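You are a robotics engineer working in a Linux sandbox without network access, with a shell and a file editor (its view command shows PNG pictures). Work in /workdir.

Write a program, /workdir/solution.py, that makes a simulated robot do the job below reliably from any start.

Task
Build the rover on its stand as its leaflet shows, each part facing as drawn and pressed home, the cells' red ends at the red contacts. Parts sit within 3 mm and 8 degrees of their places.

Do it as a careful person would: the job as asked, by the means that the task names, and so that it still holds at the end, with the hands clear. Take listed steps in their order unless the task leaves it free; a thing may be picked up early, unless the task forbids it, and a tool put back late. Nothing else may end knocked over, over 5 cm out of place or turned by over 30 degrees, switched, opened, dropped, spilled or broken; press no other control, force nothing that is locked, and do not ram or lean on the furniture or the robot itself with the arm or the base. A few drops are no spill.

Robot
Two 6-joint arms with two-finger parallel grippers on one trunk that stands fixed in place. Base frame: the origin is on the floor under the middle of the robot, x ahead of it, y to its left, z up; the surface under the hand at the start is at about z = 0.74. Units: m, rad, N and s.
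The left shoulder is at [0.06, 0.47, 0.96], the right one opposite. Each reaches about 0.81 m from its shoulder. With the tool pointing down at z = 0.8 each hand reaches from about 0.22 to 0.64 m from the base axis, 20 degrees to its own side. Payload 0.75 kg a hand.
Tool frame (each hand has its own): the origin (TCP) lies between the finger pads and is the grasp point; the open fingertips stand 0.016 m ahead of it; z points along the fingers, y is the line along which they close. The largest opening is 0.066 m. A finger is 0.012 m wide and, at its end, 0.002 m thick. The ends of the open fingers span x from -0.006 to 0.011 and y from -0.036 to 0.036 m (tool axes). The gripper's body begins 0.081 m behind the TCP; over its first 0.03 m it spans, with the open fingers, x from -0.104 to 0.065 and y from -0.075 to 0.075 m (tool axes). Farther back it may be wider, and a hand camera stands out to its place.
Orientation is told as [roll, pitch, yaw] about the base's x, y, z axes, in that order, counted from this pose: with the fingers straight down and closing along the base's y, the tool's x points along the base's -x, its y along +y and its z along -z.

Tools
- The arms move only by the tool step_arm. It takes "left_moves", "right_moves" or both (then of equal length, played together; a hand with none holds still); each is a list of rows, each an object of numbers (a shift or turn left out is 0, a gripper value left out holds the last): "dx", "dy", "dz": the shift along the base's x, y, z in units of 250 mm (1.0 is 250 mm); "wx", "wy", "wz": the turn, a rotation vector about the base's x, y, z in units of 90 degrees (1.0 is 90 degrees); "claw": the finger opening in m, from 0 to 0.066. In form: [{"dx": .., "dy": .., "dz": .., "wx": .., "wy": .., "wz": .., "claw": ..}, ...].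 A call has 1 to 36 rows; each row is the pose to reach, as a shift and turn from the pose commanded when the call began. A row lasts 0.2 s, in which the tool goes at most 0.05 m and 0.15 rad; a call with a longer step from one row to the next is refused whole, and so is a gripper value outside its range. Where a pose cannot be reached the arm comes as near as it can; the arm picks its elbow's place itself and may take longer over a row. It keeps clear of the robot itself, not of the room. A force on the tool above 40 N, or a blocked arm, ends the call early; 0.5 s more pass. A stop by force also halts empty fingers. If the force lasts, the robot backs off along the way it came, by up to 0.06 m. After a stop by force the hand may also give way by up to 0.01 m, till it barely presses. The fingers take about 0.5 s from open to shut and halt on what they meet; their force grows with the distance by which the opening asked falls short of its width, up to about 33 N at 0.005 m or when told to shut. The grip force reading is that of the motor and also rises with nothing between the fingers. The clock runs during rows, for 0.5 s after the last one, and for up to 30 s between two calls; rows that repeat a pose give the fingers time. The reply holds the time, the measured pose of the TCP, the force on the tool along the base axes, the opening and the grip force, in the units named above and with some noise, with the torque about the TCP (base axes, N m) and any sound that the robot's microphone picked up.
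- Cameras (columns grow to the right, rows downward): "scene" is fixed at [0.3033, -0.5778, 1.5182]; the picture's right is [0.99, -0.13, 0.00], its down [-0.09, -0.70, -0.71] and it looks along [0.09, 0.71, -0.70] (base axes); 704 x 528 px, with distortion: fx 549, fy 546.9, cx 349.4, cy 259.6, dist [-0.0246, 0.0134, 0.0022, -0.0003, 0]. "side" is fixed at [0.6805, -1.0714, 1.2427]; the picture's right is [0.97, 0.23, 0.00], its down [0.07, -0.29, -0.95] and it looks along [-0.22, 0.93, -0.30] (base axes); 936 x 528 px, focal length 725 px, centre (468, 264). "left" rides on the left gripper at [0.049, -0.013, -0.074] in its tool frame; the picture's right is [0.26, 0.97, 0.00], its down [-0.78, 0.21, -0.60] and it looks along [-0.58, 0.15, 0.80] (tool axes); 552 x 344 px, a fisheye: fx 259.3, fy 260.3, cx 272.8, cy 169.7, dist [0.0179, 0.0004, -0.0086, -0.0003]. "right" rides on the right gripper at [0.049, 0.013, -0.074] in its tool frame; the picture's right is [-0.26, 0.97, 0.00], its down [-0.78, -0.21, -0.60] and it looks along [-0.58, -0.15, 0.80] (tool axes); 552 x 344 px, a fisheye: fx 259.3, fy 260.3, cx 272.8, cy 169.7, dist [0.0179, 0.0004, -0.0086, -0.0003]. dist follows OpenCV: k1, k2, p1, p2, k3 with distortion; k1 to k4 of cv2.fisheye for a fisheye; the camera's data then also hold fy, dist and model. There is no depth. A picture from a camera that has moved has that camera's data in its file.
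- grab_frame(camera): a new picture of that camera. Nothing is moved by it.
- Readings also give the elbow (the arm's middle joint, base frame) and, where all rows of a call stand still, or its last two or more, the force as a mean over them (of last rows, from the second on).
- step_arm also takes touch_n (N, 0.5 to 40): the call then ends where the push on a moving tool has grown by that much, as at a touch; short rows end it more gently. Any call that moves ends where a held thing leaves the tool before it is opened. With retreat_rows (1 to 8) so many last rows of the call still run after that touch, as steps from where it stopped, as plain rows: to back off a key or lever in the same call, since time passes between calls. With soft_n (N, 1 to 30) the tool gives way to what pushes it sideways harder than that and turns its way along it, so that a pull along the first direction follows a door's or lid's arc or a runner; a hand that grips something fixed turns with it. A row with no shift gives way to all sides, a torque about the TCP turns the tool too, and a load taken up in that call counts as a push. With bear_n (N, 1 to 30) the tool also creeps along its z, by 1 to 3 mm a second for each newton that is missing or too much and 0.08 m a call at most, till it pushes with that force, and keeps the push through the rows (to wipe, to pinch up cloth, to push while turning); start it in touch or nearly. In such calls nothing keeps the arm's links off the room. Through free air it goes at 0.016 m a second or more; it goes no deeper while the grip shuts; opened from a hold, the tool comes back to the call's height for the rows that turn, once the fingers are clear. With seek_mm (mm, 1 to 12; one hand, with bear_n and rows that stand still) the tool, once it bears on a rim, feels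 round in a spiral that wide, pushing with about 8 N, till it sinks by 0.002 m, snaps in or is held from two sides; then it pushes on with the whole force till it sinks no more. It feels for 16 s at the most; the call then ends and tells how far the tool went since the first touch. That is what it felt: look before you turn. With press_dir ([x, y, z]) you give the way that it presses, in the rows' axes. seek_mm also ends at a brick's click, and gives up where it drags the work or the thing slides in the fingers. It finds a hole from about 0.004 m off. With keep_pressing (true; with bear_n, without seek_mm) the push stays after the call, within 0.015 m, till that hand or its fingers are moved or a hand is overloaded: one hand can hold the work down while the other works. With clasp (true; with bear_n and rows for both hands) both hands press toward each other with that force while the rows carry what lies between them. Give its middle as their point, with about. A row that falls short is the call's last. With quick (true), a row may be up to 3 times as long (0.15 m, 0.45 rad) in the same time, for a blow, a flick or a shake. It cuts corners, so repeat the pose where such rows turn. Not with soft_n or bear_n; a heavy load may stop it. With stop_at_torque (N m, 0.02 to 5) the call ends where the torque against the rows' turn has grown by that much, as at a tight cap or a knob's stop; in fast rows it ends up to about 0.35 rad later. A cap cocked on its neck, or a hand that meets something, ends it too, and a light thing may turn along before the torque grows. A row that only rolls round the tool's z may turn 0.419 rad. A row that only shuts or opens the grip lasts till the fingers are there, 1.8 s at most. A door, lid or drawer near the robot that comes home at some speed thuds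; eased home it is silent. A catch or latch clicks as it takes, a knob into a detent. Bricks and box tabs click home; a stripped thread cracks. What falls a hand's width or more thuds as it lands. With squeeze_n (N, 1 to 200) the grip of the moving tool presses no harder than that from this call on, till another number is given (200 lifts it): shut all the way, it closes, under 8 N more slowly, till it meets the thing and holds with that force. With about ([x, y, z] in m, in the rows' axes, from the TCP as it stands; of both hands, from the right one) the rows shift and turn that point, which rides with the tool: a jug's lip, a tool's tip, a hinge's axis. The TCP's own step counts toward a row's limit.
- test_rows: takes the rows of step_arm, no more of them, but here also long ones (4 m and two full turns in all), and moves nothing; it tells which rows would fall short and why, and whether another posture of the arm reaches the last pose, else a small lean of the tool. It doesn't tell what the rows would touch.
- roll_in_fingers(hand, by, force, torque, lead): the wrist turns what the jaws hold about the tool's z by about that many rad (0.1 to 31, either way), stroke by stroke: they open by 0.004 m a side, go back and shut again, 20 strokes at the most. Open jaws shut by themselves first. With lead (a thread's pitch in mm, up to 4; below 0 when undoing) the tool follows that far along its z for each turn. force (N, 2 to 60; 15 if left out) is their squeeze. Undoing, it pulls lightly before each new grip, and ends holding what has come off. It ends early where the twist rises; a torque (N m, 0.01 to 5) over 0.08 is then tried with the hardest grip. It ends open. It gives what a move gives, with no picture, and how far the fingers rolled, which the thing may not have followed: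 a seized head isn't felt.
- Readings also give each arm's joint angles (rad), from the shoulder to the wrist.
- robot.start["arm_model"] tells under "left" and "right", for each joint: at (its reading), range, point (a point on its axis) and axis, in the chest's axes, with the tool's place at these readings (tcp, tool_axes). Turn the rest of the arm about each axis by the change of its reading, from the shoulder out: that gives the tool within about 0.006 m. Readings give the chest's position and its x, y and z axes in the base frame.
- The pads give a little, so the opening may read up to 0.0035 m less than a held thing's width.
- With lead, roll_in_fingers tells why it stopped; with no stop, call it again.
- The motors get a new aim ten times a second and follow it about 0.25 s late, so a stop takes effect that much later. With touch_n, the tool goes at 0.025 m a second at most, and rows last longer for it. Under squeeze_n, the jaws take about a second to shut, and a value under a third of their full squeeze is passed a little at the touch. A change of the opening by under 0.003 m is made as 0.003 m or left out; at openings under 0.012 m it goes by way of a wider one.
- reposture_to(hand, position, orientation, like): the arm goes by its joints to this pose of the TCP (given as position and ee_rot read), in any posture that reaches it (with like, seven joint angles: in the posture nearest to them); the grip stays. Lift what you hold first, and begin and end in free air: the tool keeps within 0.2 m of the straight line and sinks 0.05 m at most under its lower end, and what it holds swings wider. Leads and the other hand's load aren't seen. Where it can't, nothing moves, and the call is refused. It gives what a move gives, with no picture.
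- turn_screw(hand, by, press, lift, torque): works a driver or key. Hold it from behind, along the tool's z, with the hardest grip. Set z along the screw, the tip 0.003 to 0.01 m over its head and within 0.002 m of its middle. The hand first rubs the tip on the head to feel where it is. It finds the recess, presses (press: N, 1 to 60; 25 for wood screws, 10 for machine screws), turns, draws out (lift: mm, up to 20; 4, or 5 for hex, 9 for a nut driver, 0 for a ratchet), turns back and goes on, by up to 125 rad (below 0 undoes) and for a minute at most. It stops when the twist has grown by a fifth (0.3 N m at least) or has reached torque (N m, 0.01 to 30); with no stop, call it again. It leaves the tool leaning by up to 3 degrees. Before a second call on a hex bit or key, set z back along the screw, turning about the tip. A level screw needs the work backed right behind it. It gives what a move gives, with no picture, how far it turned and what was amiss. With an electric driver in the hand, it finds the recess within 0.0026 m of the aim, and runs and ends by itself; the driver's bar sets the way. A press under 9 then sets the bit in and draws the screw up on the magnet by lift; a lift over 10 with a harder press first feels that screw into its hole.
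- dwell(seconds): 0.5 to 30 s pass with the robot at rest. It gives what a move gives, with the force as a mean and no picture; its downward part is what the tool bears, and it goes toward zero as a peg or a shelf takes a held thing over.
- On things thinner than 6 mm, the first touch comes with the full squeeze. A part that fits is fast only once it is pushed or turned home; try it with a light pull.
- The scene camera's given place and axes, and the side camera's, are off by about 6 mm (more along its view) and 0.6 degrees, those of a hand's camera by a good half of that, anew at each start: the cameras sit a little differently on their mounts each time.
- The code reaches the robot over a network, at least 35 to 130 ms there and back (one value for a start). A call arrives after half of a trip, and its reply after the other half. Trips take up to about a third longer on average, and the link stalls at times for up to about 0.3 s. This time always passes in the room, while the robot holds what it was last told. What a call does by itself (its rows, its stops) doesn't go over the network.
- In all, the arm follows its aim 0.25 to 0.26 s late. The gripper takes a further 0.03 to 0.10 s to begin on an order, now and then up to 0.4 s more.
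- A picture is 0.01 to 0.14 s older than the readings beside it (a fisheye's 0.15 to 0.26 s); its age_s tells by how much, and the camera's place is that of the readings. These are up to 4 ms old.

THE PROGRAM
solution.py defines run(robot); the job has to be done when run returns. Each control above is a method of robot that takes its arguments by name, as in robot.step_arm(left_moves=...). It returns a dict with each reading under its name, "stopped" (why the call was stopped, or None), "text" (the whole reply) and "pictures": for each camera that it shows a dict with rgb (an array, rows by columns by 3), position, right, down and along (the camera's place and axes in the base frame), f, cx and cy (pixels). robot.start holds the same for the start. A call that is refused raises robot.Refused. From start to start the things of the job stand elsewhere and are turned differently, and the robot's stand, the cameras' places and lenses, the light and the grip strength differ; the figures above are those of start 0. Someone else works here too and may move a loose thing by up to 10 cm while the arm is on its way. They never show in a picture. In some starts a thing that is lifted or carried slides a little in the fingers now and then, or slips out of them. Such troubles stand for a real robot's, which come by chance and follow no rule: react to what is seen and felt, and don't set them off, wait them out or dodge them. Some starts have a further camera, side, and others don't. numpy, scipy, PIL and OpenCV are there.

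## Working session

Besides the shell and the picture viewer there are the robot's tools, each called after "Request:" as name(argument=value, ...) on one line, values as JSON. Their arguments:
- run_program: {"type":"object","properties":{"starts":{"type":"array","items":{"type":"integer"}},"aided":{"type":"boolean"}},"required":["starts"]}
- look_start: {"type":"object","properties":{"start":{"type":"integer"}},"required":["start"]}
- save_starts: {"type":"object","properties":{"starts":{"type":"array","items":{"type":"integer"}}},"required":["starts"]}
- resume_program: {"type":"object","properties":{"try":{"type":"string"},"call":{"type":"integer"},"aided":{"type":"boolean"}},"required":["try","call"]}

Start 0 reads:
t: 0.0
left_position: [0.4422, 0.3693, 1.0222]
left_ee_rot: [0.005, 0.014, -0.002]
left_ft_force: [0.1, -0.1, 0.3]
left_torque: [-0.01, 0.03, -0.02]
left_finger_gap: 0.066
left_grasp_force: 0.1
left_joint angles: [0.258, 0.136, 0.0, 1.525, 0.0, 1.496, 0.255]
left_elbow: [0.1561, 0.4449, 1.2491]
right_position: [0.2887, 0.0044, 1.0217]
right_ee_rot: [-0.016, 0.009, 0.003]
right_ft_force: [0.7, -0.2, 0.0]
right_torque: [-0.05, 0.01, 0.01]
right_finger_gap: 0.066
right_grasp_force: 0.0
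right_joint angles: [1.122, 0.696, 0.0, 0.641, 0.002, 1.822, 1.119]
right_elbow: [0.1629, -0.2549, 1.152]
chest position: [-0.0, 0.0001, 0.9599]
chest axes: [[1.0, 0.0, 0.0], [0.0, 1.0, 0.0], [0.0, 0.0, 1.0]]
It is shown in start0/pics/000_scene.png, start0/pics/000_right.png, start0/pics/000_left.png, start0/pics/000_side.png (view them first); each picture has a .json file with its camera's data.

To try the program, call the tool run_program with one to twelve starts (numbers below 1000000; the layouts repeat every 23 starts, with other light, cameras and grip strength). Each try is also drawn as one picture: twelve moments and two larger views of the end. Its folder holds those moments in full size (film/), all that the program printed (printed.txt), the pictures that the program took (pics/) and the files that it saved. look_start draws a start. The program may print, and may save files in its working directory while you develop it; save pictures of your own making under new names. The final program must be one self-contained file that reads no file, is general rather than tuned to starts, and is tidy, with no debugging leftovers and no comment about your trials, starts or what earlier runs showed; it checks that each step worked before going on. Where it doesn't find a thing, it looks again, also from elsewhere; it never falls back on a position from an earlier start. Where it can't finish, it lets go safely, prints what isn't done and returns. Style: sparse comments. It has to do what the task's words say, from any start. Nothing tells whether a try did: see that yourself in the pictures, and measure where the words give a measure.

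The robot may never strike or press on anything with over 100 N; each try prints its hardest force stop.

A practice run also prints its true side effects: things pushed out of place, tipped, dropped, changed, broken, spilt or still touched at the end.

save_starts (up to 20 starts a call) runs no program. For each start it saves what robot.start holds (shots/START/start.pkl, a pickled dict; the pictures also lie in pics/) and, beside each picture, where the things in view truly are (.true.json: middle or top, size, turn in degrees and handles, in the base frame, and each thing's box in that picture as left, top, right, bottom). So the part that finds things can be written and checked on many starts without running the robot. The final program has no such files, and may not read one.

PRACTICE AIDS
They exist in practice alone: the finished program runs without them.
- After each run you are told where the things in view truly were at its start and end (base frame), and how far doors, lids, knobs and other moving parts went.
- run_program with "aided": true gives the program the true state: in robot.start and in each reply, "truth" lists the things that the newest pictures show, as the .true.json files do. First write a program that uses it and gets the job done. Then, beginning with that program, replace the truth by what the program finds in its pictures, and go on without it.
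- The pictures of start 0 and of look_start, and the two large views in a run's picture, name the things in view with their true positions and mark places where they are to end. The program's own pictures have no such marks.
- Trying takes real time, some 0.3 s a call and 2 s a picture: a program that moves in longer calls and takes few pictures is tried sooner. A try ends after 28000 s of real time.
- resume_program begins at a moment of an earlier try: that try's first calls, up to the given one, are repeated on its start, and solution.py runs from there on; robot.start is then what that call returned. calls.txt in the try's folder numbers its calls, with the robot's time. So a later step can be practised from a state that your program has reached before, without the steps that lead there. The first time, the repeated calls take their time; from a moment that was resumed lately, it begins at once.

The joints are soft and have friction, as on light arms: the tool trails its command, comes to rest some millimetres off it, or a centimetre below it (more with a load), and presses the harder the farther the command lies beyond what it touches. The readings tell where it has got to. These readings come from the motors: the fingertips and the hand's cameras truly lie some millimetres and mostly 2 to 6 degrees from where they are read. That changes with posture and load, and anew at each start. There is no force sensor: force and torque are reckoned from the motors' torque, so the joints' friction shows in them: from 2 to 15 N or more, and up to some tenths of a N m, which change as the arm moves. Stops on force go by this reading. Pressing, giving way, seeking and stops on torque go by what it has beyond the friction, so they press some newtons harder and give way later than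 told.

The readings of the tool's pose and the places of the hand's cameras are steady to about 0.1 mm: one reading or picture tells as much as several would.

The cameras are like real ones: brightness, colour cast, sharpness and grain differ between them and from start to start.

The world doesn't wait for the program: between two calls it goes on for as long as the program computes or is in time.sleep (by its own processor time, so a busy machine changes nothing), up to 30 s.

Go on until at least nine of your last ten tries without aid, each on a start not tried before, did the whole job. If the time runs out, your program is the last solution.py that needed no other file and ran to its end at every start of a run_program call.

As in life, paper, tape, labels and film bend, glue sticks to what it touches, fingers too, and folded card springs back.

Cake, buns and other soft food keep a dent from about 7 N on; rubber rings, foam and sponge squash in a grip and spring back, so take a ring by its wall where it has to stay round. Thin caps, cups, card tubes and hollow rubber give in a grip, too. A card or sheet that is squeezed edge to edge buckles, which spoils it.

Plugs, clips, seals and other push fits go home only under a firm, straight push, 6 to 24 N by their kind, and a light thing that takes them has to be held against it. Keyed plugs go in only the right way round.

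```bash
cd /workdir; ls -laR . | head -50; cat start0/pics/*.json; nproc; free -g; python3 -c "import cv2, scipy, numpy; print(cv2.__version__, scipy.__version__, numpy.__version__)"; python3 --version; pip list 2>/dev/null
```

```text
.:
total 16
drwxr-xr-x  4 agent agent 4096 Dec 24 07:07 .
drwxr-xr-x 22 root  root  4096 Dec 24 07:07 ..
drwxr-xr-x  2 agent agent 4096 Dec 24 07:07 pics
drwxr-xr-x  3 agent agent 4096 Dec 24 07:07 start0

./pics:
total 8
drwxr-xr-x 2 agent agent 4096 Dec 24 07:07 .
drwxr-xr-x 4 agent agent 4096 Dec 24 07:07 ..

./start0:
total 12
drwxr-xr-x 3 agent agent 4096 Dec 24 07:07 .
drwxr-xr-x 4 agent agent 4096 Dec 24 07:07 ..
drwxr-xr-x 2 agent agent 4096 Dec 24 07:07 pics

./start0/pics:
total 1984
drwxr-xr-x 2 agent agent   4096 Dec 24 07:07 .
drwxr-xr-x 3 agent agent   4096 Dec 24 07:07 ..
-rw-r--r-- 1 agent agent    274 Jan  1  1970 000_left.json
-rw-r--r-- 1 agent agent 331906 Jan  1  1970 000_left.png
-rw-r--r-- 1 agent agent    277 Jan  1  1970 000_right.json
-rw-r--r-- 1 agent agent 325241 Jan  1  1970 000_right.png
-rw-r--r-- 1 agent agent    278 Jan  1  1970 000_scene.json
-rw-r--r-- 1 agent agent 524450 Jan  1  1970 000_scene.png
-rw-r--r-- 1 agent agent    198 Jan  1  1970 000_side.json
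-rw-r--r-- 1 agent agent 811372 Jan  1  1970 000_side.png
{"position": [0.3952, 0.3568, 1.097], "right": [-0.2538, 0.9672, 0.0091], "down": [0.7849, 0.2005, 0.5863], "along": [0.5652, 0.1559, -0.8101], "f": 259.3, "cx": 272.8, "cy": 169.7, "fy": 260.3, "dist": [0.0179, 0.0004, -0.0086, -0.0003], "model": "fisheye", "age_s": 0.187}{"position": [0.2408, 0.0184, 1.0954], "right": [0.2535, 0.9672, -0.0158], "down": [0.7814, -0.1951, 0.5928], "along": [0.5702, -0.1626, -0.8052], "f": 259.3, "cx": 272.8, "cy": 169.7, "fy": 260.3, "dist": [0.0179, 0.0004, -0.0086, -0.0003], "model": "fisheye", "age_s": 0.237}{"position": [0.3033, -0.5778, 1.5182], "right": [0.9921, -0.1253, 0.0], "down": [-0.0878, -0.6958, -0.7128], "along": [0.0893, 0.7072, -0.7014], "f": 549.0, "cx": 349.4, "cy": 259.6, "fy": 546.9, "dist": [-0.0246, 0.0134, 0.0022, -0.0003, 0], "model": "radial", "age_s": 0.031}{"position": [0.6805, -1.0714, 1.2427], "right": [0.9731, 0.2304, 0.0], "down": [0.0698, -0.2946, -0.9531], "along": [-0.2196, 0.9274, -0.3027], "f": 725.3, "cx": 468.0, "cy": 264.0, "age_s": 0.047}2
               total        used        free      shared  buff/cache   available
Mem:               3           0           3           0           0           3
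Swap:              0           0           0
4.12.0 1.16.1 2.3.5
Python 3.13.15
```

View /workdir/start0/pics/000_scene.png

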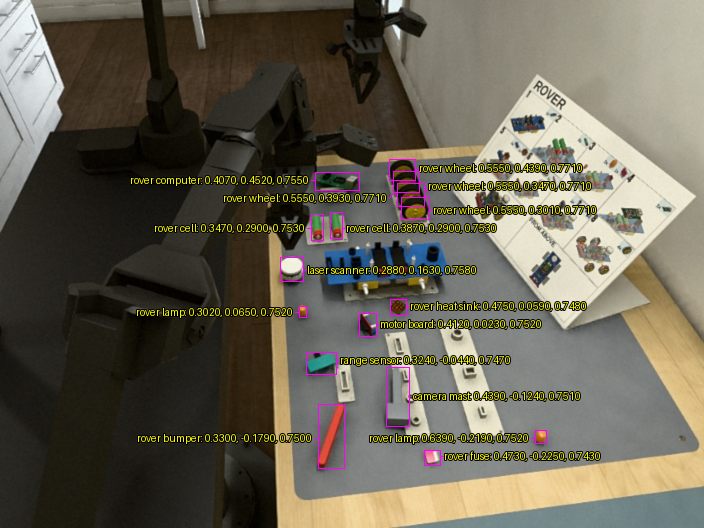

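View /workdir/start0/pics/000_right.png

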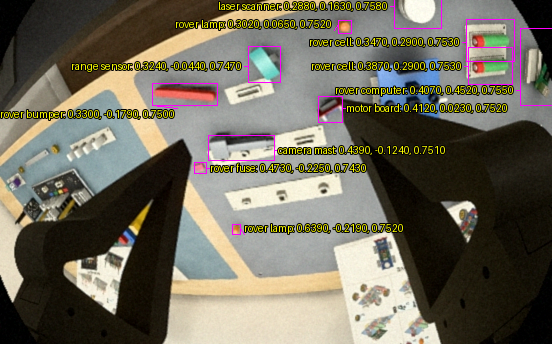

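View /workdir/start0/pics/000_left.png

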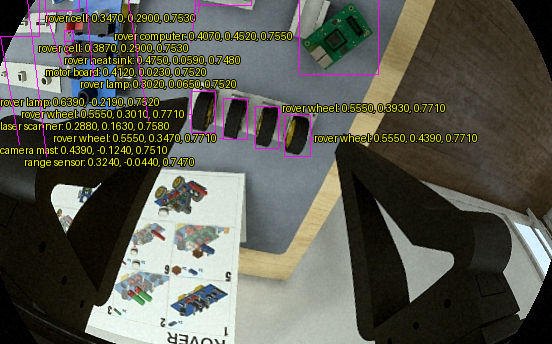

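View /workdir/start0/pics/000_side.png

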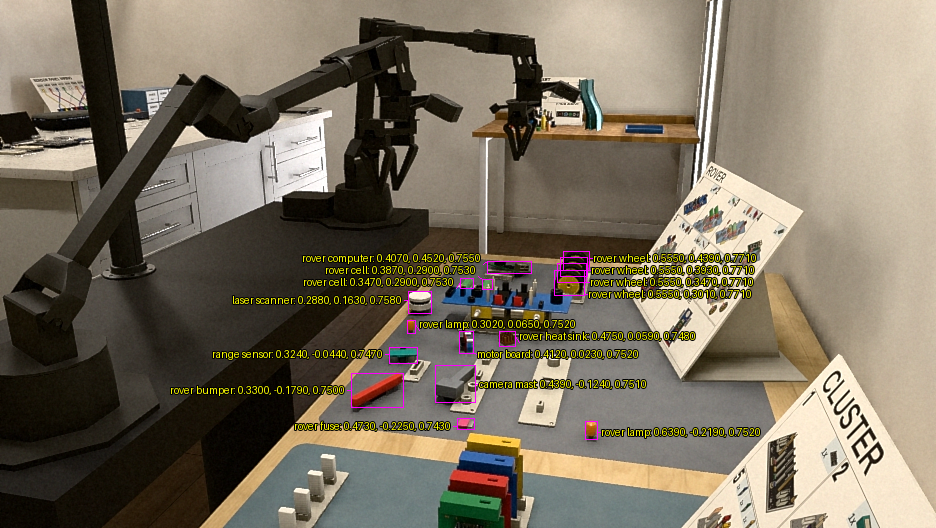

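Request:
save_starts(starts=[0,1,2,3,4,5,6,7,8,9,10,11])

```text
shots/0: start.pkl, pics/000_scene.true.json, pics/000_right.true.json, pics/000_left.true.json, pics/000_side.true.json
shots/1: start.pkl, pics/000_scene.true.json, pics/000_right.true.json, pics/000_left.true.json, pics/000_side.true.json
shots/2: start.pkl, pics/000_scene.true.json, pics/000_right.true.json, pics/000_left.true.json, pics/000_side.true.json
shots/3: start.pkl, pics/000_scene.true.json, pics/000_right.true.json, pics/000_left.true.json, pics/000_side.true.json
shots/4: start.pkl, pics/000_scene.true.json, pics/000_right.true.json, pics/000_left.true.json, pics/000_side.true.json
shots/5: start.pkl, pics/000_scene.true.json, pics/000_right.true.json, pics/000_left.true.json, pics/000_side.true.json
shots/6: start.pkl, pics/000_scene.true.json, pics/000_right.true.json, pics/000_left.true.json, pics/000_side.true.json
shots/7: start.pkl, pics/000_scene.true.json, pics/000_right.true.json, pics/000_left.true.json, pics/000_side.true.json
shots/8: start.pkl, pics/000_scene.true.json, pics/000_right.true.json, pics/000_left.true.json, pics/000_side.true.json
shots/9: start.pkl, pics/000_scene.true.json, pics/000_right.true.json, pics/000_left.true.json, pics/000_side.true.json
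shots/10: start.pkl, pics/000_scene.true.json, pics/000_right.true.json, pics/000_left.true.json, pics/000_side.true.json
shots/11: start.pkl, pics/000_scene.true.json, pics/000_right.true.json, pics/000_left.true.json, pics/000_side.true.json
```

```bash
cd /workdir; ls -la shots/0 shots/0/pics; cat shots/0/pics/000_scene.true.json; python3 -c "
import pickle
d=pickle.load(open('shots/0/start.pkl','rb'))
for k,v in d.items():
    if k=='pictures':
        for c,p in v.items(): print(c,{a:(b.shape if a=='rgb' else b) for a,b in p.items()})
    else: print(k,repr(v))
"
```

```text
shots/0:
total 3668
drwxr-xr-x  3 agent agent    4096 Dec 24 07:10 .
drwxr-xr-x 14 agent agent    4096 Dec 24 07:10 ..
drwxr-xr-x  2 agent agent    4096 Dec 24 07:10 pics
-rw-r--r--  1 agent agent 3742410 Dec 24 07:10 start.pkl

shots/0/pics:
total 2004
drwxr-xr-x 2 agent agent   4096 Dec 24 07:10 .
drwxr-xr-x 3 agent agent   4096 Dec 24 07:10 ..
-rw-r--r-- 1 agent agent    274 Jan  1  1970 000_left.json
-rw-r--r-- 1 agent agent 330248 Jan  1  1970 000_left.png
-rw-r--r-- 1 agent agent   2703 Jan  1  1970 000_left.true.json
-rw-r--r-- 1 agent agent    277 Jan  1  1970 000_right.json
-rw-r--r-- 1 agent agent 322043 Jan  1  1970 000_right.png
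-rw-r--r-- 1 agent agent   2626 Jan  1  1970 000_right.true.json
-rw-r--r-- 1 agent agent    278 Jan  1  1970 000_scene.json
-rw-r--r-- 1 agent agent 518918 Jan  1  1970 000_scene.png
-rw-r--r-- 1 agent agent   2783 Jan  1  1970 000_scene.true.json
-rw-r--r-- 1 agent agent    198 Jan  1  1970 000_side.json
-rw-r--r-- 1 agent agent 832761 Jan  1  1970 000_side.png
-rw-r--r-- 1 agent agent   2783 Jan  1  1970 000_side.true.json
{"time_s": 0.0, "things": [{"name": "rover wheel", "centre": [0.555, 0.439, 0.771], "size": [0.054, 0.054, 0.02], "yaw": 0.0, "tilt": 90, "foot_top_z": [0.744, 0.798], "box": [389, 159, 415, 180]}, {"name": "rover wheel", "centre": [0.555, 0.393, 0.771], "size": [0.054, 0.054, 0.02], "yaw": 0.0, "tilt": 90, "foot_top_z": [0.744, 0.798], "box": [393, 171, 419, 192]}, {"name": "rover wheel", "centre": [0.555, 0.347, 0.771], "size": [0.054, 0.054, 0.02], "yaw": 0.0, "tilt": 90, "foot_top_z": [0.744, 0.798], "box": [397, 183, 424, 206]}, {"name": "rover wheel", "centre": [0.555, 0.301, 0.771], "size": [0.054, 0.054, 0.02], "yaw": 0.0, "tilt": 90, "foot_top_z": [0.744, 0.798], "box": [401, 197, 429, 219]}, {"name": "rover cell", "centre": [0.347, 0.29, 0.753], "size": [0.065, 0.018, 0.018], "yaw": -90.0, "tilt": 10, "foot_top_z": [0.742, 0.764], "box": [311, 214, 323, 240]}, {"name": "rover cell", "centre": [0.387, 0.29, 0.753], "size": [0.065, 0.018, 0.018], "yaw": -90.0, "tilt": 10, "foot_top_z": [0.742, 0.764], "box": [330, 212, 342, 238]}, {"name": "rover computer", "centre": [0.407, 0.452, 0.755], "size": [0.056, 0.088, 0.017], "yaw": -121.0, "tilt": 14, "foot_top_z": [0.74, 0.77], "box": [315, 172, 359, 190]}, {"name": "rover heat sink", "centre": [0.475, 0.059, 0.748], "size": [0.02, 0.02, 0.016], "yaw": -136.0, "tilt": 0, "foot_top_z": [0.74, 0.756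], "box": [390, 299, 406, 315]}, {"name": "motor board", "centre": [0.412, 0.023, 0.752], "size": [0.04, 0.024, 0.019], "yaw": 110.0, "tilt": 93, "foot_top_z": [0.739, 0.764], "box": [359, 313, 376, 336]}, {"name": "rover fuse", "centre": [0.473, -0.225, 0.743], "size": [0.019, 0.005, 0.02], "yaw": -89.0, "tilt": 90, "foot_top_z": [0.74, 0.745], "box": [424, 450, 440, 465]}, {"name": "rover lamp", "centre": [0.302, 0.065, 0.752], "size": [0.014, 0.014, 0.024], "yaw": 10.0, "tilt": 0, "foot_top_z": [0.74, 0.764], "box": [299, 306, 306, 317]}, {"name": "rover lamp", "centre": [0.639, -0.219, 0.752], "size": [0.014, 0.014, 0.024], "yaw": 109.0, "tilt": 0, "foot_top_z": [0.74, 0.764], "box": [535, 430, 546, 443]}, {"name": "laser scanner", "centre": [0.288, 0.163, 0.758], "size": [0.042, 0.042, 0.036], "yaw": 95.0, "tilt": 0, "foot_top_z": [0.74, 0.776], "box": [280, 257, 303, 281]}, {"name": "camera mast", "centre": [0.439, -0.124, 0.751], "size": [0.034, 0.027, 0.102], "yaw": -9.0, "tilt": 85, "foot_top_z": [0.733, 0.769], "box": [386, 367, 409, 426]}, {"name": "range sensor", "centre": [0.324, -0.044, 0.747], "size": [0.045, 0.015, 0.032], "yaw": 17.0, "tilt": 90, "foot_top_z": [0.74, 0.755], "box": [306, 352, 336, 374]}, {"name": "rover bumper", "centre": [0.33, -0.179, 0.75], "size": [0.1, 0.012, 0.02], "yaw": -114.0, "tilt": 0, "foot_top_z": [0.74, 0.76], "box": [318, 404, 344, 468]}]}stopped None
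text 't: 0.0\nleft_position: [0.4422, 0.3693, 1.0222]\nleft_ee_rot: [0.005, 0.014, -0.002]\nleft_ft_force: [0.1, -0.1, 0.3]\nleft_torque: [-0.01, 0.03, -0.02]\nleft_finger_gap: 0.066\nleft_grasp_force: 0.1\nleft_joint angles: [0.258, 0.136, 0.0, 1.525, 0.0, 1.496, 0.255]\nleft_elbow: [0.1561, 0.4449, 1.2491]\nright_position: [0.2887, 0.0044, 1.0217]\nright_ee_rot: [-0.016, 0.009, 0.003]\nright_ft_force: [0.7, -0.2, 0.0]\nright_torque: [-0.05, 0.01, 0.01]\nright_finger_gap: 0.066\nright_grasp_force: 0.0\nright_joint angles: [1.122, 0.696, 0.0, 0.641, 0.002, 1.822, 1.119]\nright_elbow: [0.1629, -0.2549, 1.152]\nchest position: [-0.0, 0.0001, 0.9599]\nchest axes: [[1.0, 0.0, 0.0], [0.0, 1.0, 0.0], [0.0, 0.0, 1.0]]'
t 0.0
left_position [0.4422, 0.3693, 1.0222]
left_ee_rot [0.005, 0.014, -0.002]
left_ft_force [0.1, -0.1, 0.3]
left_torque [-0.01, 0.03, -0.02]
left_finger_gap 0.066
left_grasp_force 0.1
left_joint angles [0.258, 0.136, 0.0, 1.525, 0.0, 1.496, 0.255]
left_elbow [0.1561, 0.4449, 1.2491]
right_position [0.2887, 0.0044, 1.0217]
right_ee_rot [-0.016, 0.009, 0.003]
right_ft_force [0.7, -0.2, 0.0]
right_torque [-0.05, 0.01, 0.01]
right_finger_gap 0.066
right_grasp_force 0.0
right_joint angles [1.122, 0.696, 0.0, 0.641, 0.002, 1.822, 1.119]
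right_elbow [0.1629, -0.2549, 1.152]
chest position [-0.0, 0.0001, 0.9599]
chest axes [[1.0, 0.0, 0.0], [0.0, 1.0, 0.0], [0.0, 0.0, 1.0]]
scene {'position': array([ 0.3033, -0.5778,  1.5182]), 'right': array([ 0.9921, -0.1253,  0.    ]), 'down': array([-0.0878, -0.6958, -0.7128]), 'along': array([ 0.0893,  0.7072, -0.7014]), 'f': 549.0, 'cx': 349.4, 'cy': 259.6, 'fy': 546.9, 'dist': array([-0.0246,  0.0134,  0.0022, -0.0003,  0.    ]), 'model': 'radial', 'age_s': 0.031, 'rgb': (528, 704, 3)}
right {'position': array([0.2408, 0.0184, 1.0954]), 'right': array([ 0.2535,  0.9672, -0.0158]), 'down': array([ 0.7814, -0.1951,  0.5928]), 'along': array([ 0.5702, -0.1626, -0.8052]), 'f': 259.3, 'cx': 272.8, 'cy': 169.7, 'fy': 260.3, 'dist': array([ 0.0179,  0.0004, -0.0086, -0.0003]), 'model': 'fisheye', 'age_s': 0.237, 'rgb': (344, 552, 3)}
left {'position': array([0.3952, 0.3568, 1.097 ]), 'right': array([-0.2538,  0.9672,  0.0091]), 'down': array([0.7849, 0.2005, 0.5863]), 'along': array([ 0.5652,  0.1559, -0.8101]), 'f': 259.3, 'cx': 272.8, 'cy': 169.7, 'fy': 260.3, 'dist': array([ 0.0179,  0.0004, -0.0086, -0.0003]), 'model': 'fisheye', 'age_s': 0.187, 'rgb': (344, 552, 3)}
side {'position': array([ 0.6805, -1.0714,  1.2427]), 'right': array([0.9731, 0.2304, 0.    ]), 'down': array([ 0.0698, -0.2946, -0.9531]), 'along': array([-0.2196,  0.9274, -0.3027]), 'f': 725.3, 'cx': 468.0, 'cy': 264.0, 'age_s': 0.047, 'rgb': (528, 936, 3)}
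arm_model {'left': {'at': [0.25761, 0.13561, 0.0, 1.52594, -0.0007, 1.49627, 0.25499], 'range': [[-3.05433, 3.05433], [-1.81514, 1.22173], [0.0, 0.0], [0.03491, 3.10669], [-3.05433, 3.05433], [-1.8326, 2.19911], [-3.05433, 3.05433]], 'point': [[0.06, 0.47, -0.048], [0.06, 0.47, 0.0], [0.06, 0.47, 0.0], [0.1563, 0.4446, 0.2892], [0.3489, 0.3939, 0.2711], [0.4452, 0.3685, 0.262], [0.4436, 0.369, 0.1573]], 'axis': [[0.0, 0.0, -1.0], [0.2547, 0.967, 0.0], [0.0, 0.0, 0.0], [0.2547, 0.967, 0.0], [-0.963, 0.2537, 0.0905], [0.2548, 0.967, 0.0007], [0.0154, -0.0047, 0.9999]], 'slides': [False, False, False, False, False, False, False], 'tcp': [0.4422, 0.3695, 0.0623], 'tool_axes': [[-0.9999, 0.0017, 0.0146], [0.0018, 1.0, 0.0047], [-0.0146, 0.0047, -0.9999]]}, 'right': {'at': [1.12137, 0.69656, 0.0, 0.64088, 0.00157, 1.82177, 1.11788], 'range': [[-3.05433, 3.05433], [-1.81514, 1.22173], [0.0, 0.0], [0.03491, 3.10669], [-3.05433, 3.05433], [-1.8326, 2.19911], [-3.05433, 3.05433]], 'point': [[0.06, -0.47, -0.0481], [0.06, -0.47, 0.0], [0.06, -0.47, 0.0], [0.1635, -0.2555, 0.1919], [0.248, -0.0802, 0.2382], [0.2902, 0.0074, 0.2613], [0.2893, 0.0058, 0.1566]], 'axis': [[0.0, 0.0, 1.0], [-0.9007, 0.4344, 0.0], [0.0, 0.0, 0.0], [-0.9007, 0.4344, 0.0], [0.4226, 0.8763, 0.2313], [-0.9009, 0.4341, 0.0016], [-0.0091, -0.0151, -0.9998]], 'slides': [False, False, False, False, False, False, False], 'tcp': [0.2885, 0.0044, 0.0616], 'tool_axes': [[-1.0, -0.003, 0.0083], [-0.0031, 0.9999, -0.0151], [-0.0083, -0.0151, -0.9999]]}}
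```

Request:
save_starts(starts=[12,13,14,15,16,17,18,19,20,21,22,23,24,25])

```text
shots/12: start.pkl, pics/000_scene.true.json, pics/000_right.true.json, pics/000_left.true.json, pics/000_side.true.json
shots/13: start.pkl, pics/000_scene.true.json, pics/000_right.true.json, pics/000_left.true.json, pics/000_side.true.json
shots/14: start.pkl, pics/000_scene.true.json, pics/000_right.true.json, pics/000_left.true.json, pics/000_side.true.json
shots/15: start.pkl, pics/000_scene.true.json, pics/000_right.true.json, pics/000_left.true.json, pics/000_side.true.json
shots/16: start.pkl, pics/000_scene.true.json, pics/000_right.true.json, pics/000_left.true.json, pics/000_side.true.json
shots/17: start.pkl, pics/000_scene.true.json, pics/000_right.true.json, pics/000_left.true.json, pics/000_side.true.json
shots/18: start.pkl, pics/000_scene.true.json, pics/000_right.true.json, pics/000_left.true.json, pics/000_side.true.json
shots/19: start.pkl, pics/000_scene.true.json, pics/000_right.true.json, pics/000_left.true.json, pics/000_side.true.json
shots/20: start.pkl, pics/000_scene.true.json, pics/000_right.true.json, pics/000_left.true.json, pics/000_side.true.json
shots/21: start.pkl, pics/000_scene.true.json, pics/000_right.true.json, pics/000_left.true.json, pics/000_side.true.json
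shots/22: start.pkl, pics/000_scene.true.json, pics/000_right.true.json, pics/000_left.true.json, pics/000_side.true.json
shots/23: start.pkl, pics/000_scene.true.json, pics/000_right.true.json, pics/000_left.true.json, pics/000_side.true.json
shots/24: start.pkl, pics/000_scene.true.json, pics/000_right.true.json, pics/000_left.true.json, pics/000_side.true.json
shots/25: start.pkl, pics/000_scene.true.json, pics/000_right.true.json, pics/000_left.true.json, pics/000_side.true.json
```

```bash
cd /workdir; mkdir -p tmp; python3 -c "
from PIL import Image
im=Image.open('shots/0/pics/000_scene.png').crop((260,60,704,500)).resize((1554,1540),Image.LANCZOS); im.save('tmp/a.png')
import numpy as np
W=Image.new('RGB',(4*440,3*440))
for i in range(12):
    W.paste(Image.open(f'shots/{i}/pics/000_scene.png').crop((220,60,660,500)),((i%4)*440,(i//4)*440))
W.save('tmp/b.png')
W=Image.new('RGB',(4*440,3*440))
for i in range(12):
    W.paste(Image.open(f'shots/{i+12}/pics/000_scene.png').crop((220,60,660,500)),((i%4)*440,(i//4)*440))
W.save('tmp/c.png')
"
```

```text
(no output)
```

View /workdir/tmp/a.png

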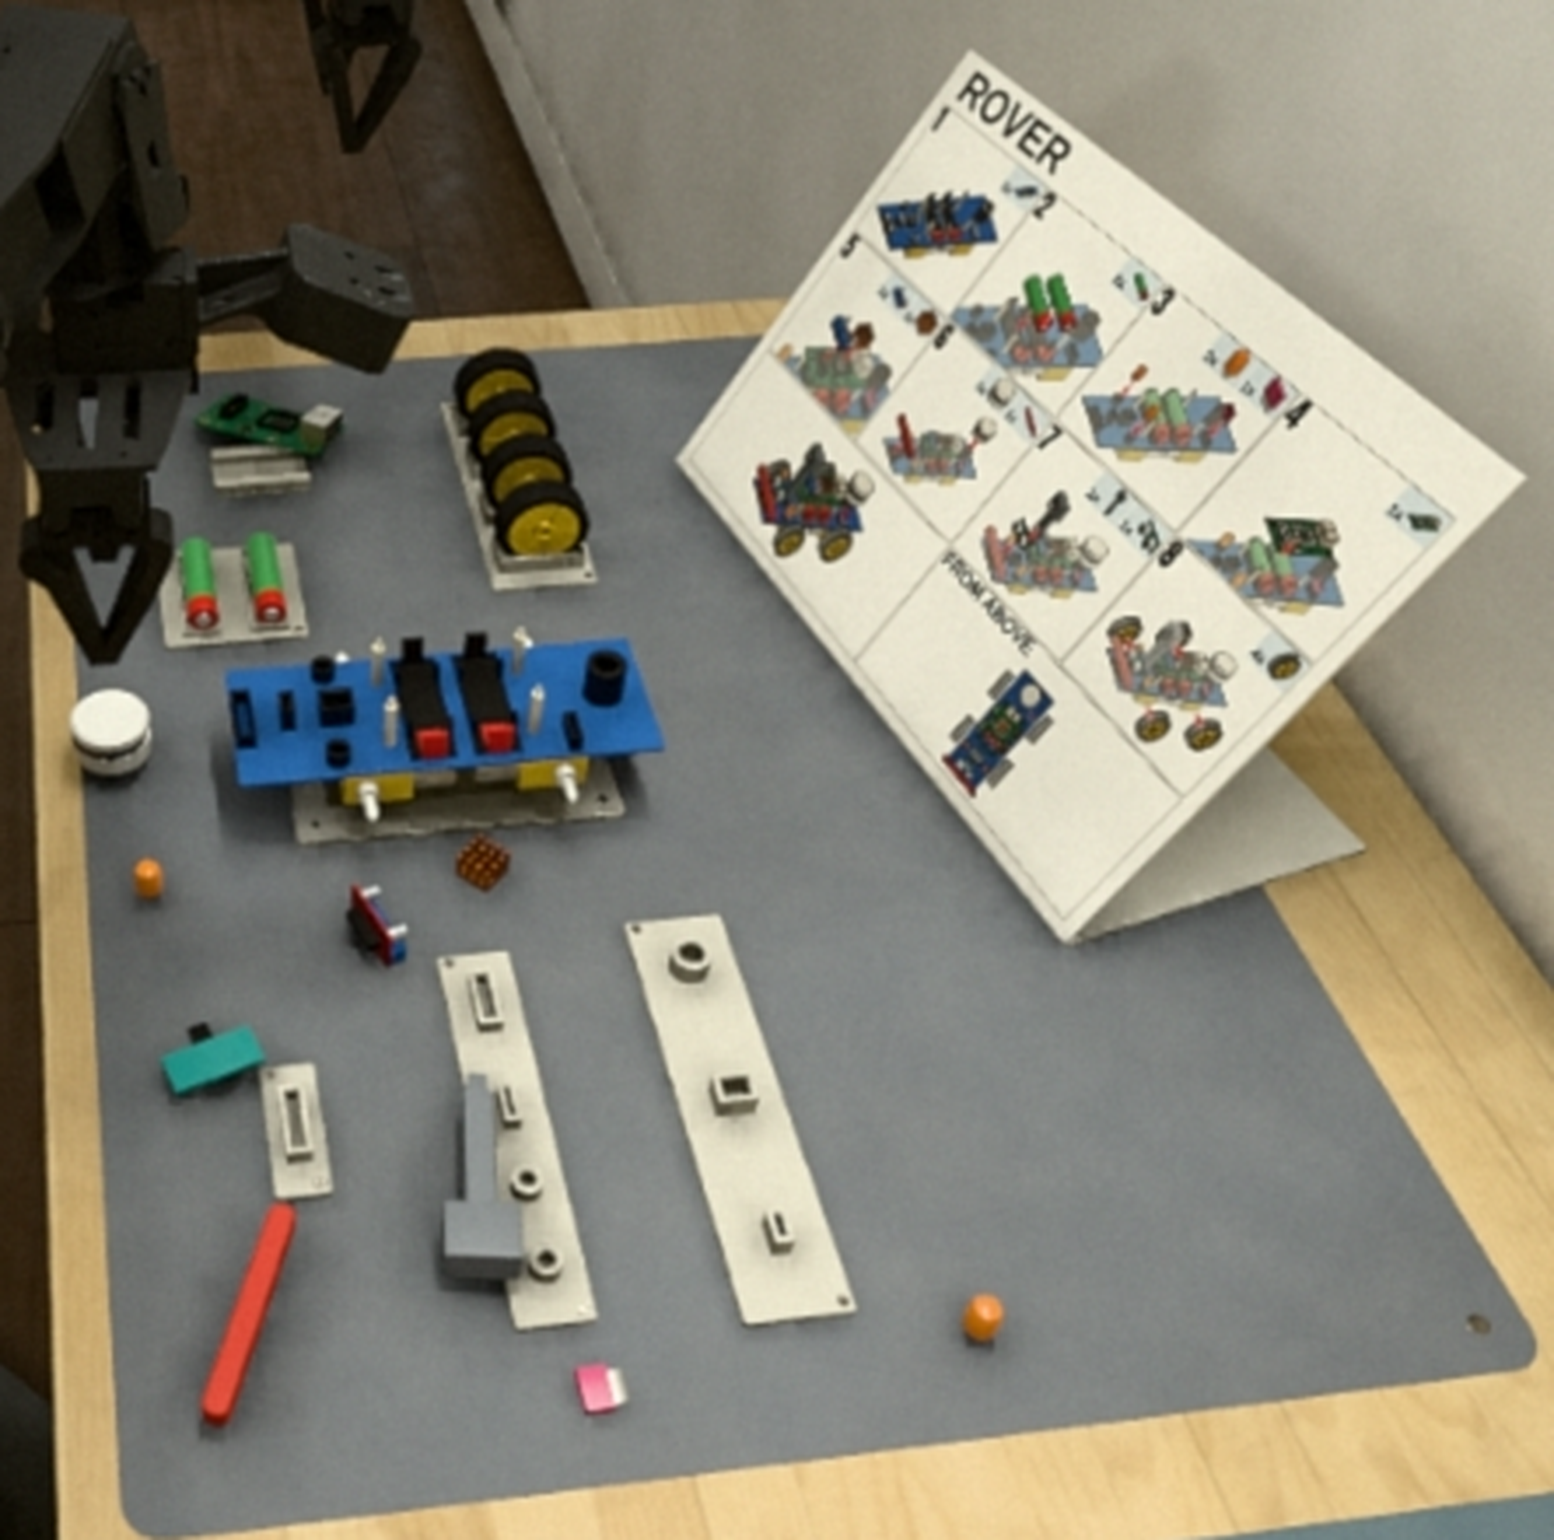

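View /workdir/tmp/b.png

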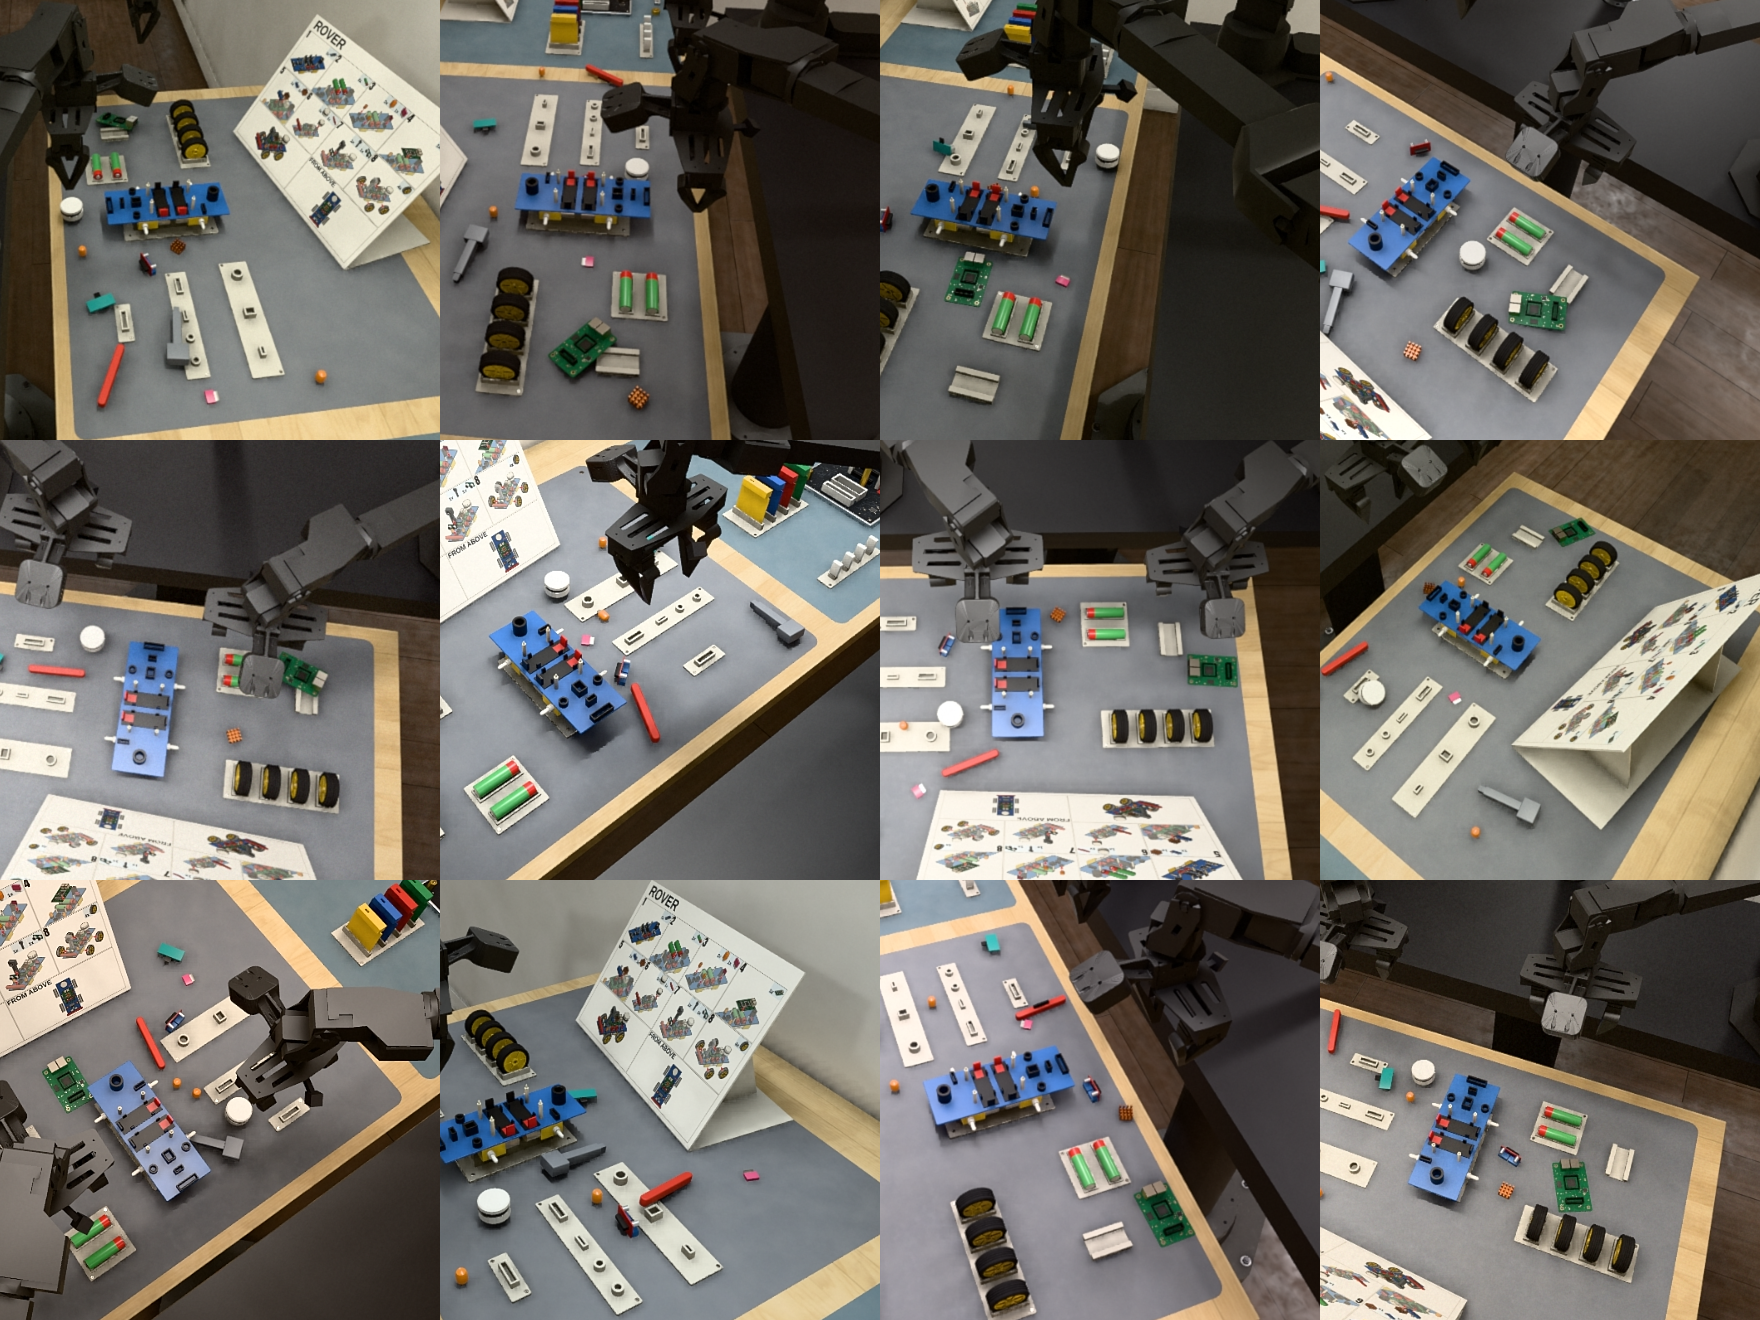

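Request:
look_start(start=1)

```text
t: 0.0
left_position: [0.3239, 0.1403, 0.9911]
left_ee_rot: [0.012, 0.01, -0.002]
left_ft_force: [-0.3, -0.1, 0.3]
left_torque: [-0.01, 0.01, 0.0]
left_finger_gap: 0.066
left_grasp_force: 0.0
left_joint angles: [0.895, 0.241, 0.0, 1.485, 0.002, 1.433, 0.894]
left_elbow: [0.1409, 0.369, 1.237]
right_position: [0.3242, -0.1383, 0.9914]
right_ee_rot: [-0.012, 0.01, 0.005]
right_ft_force: [-0.4, 0.0, 0.3]
right_torque: [0.0, 0.04, 0.02]
right_finger_gap: 0.066
right_grasp_force: 0.2
right_joint angles: [0.899, 0.246, 0.0, 1.478, 0.0, 1.435, 0.892]
right_elbow: [0.142, -0.368, 1.2371]
chest position: [0.0, -0.0001, 0.96]
chest axes: [[1.0, 0.0004, 0.0], [-0.0004, 1.0, 0.0], [0.0, 0.0, 1.0]]
pictures: runs/003_start1/pics/000_scene.png, runs/003_start1/pics/000_right.png, runs/003_start1/pics/000_left.png, runs/003_start1/pics/000_side.png
```

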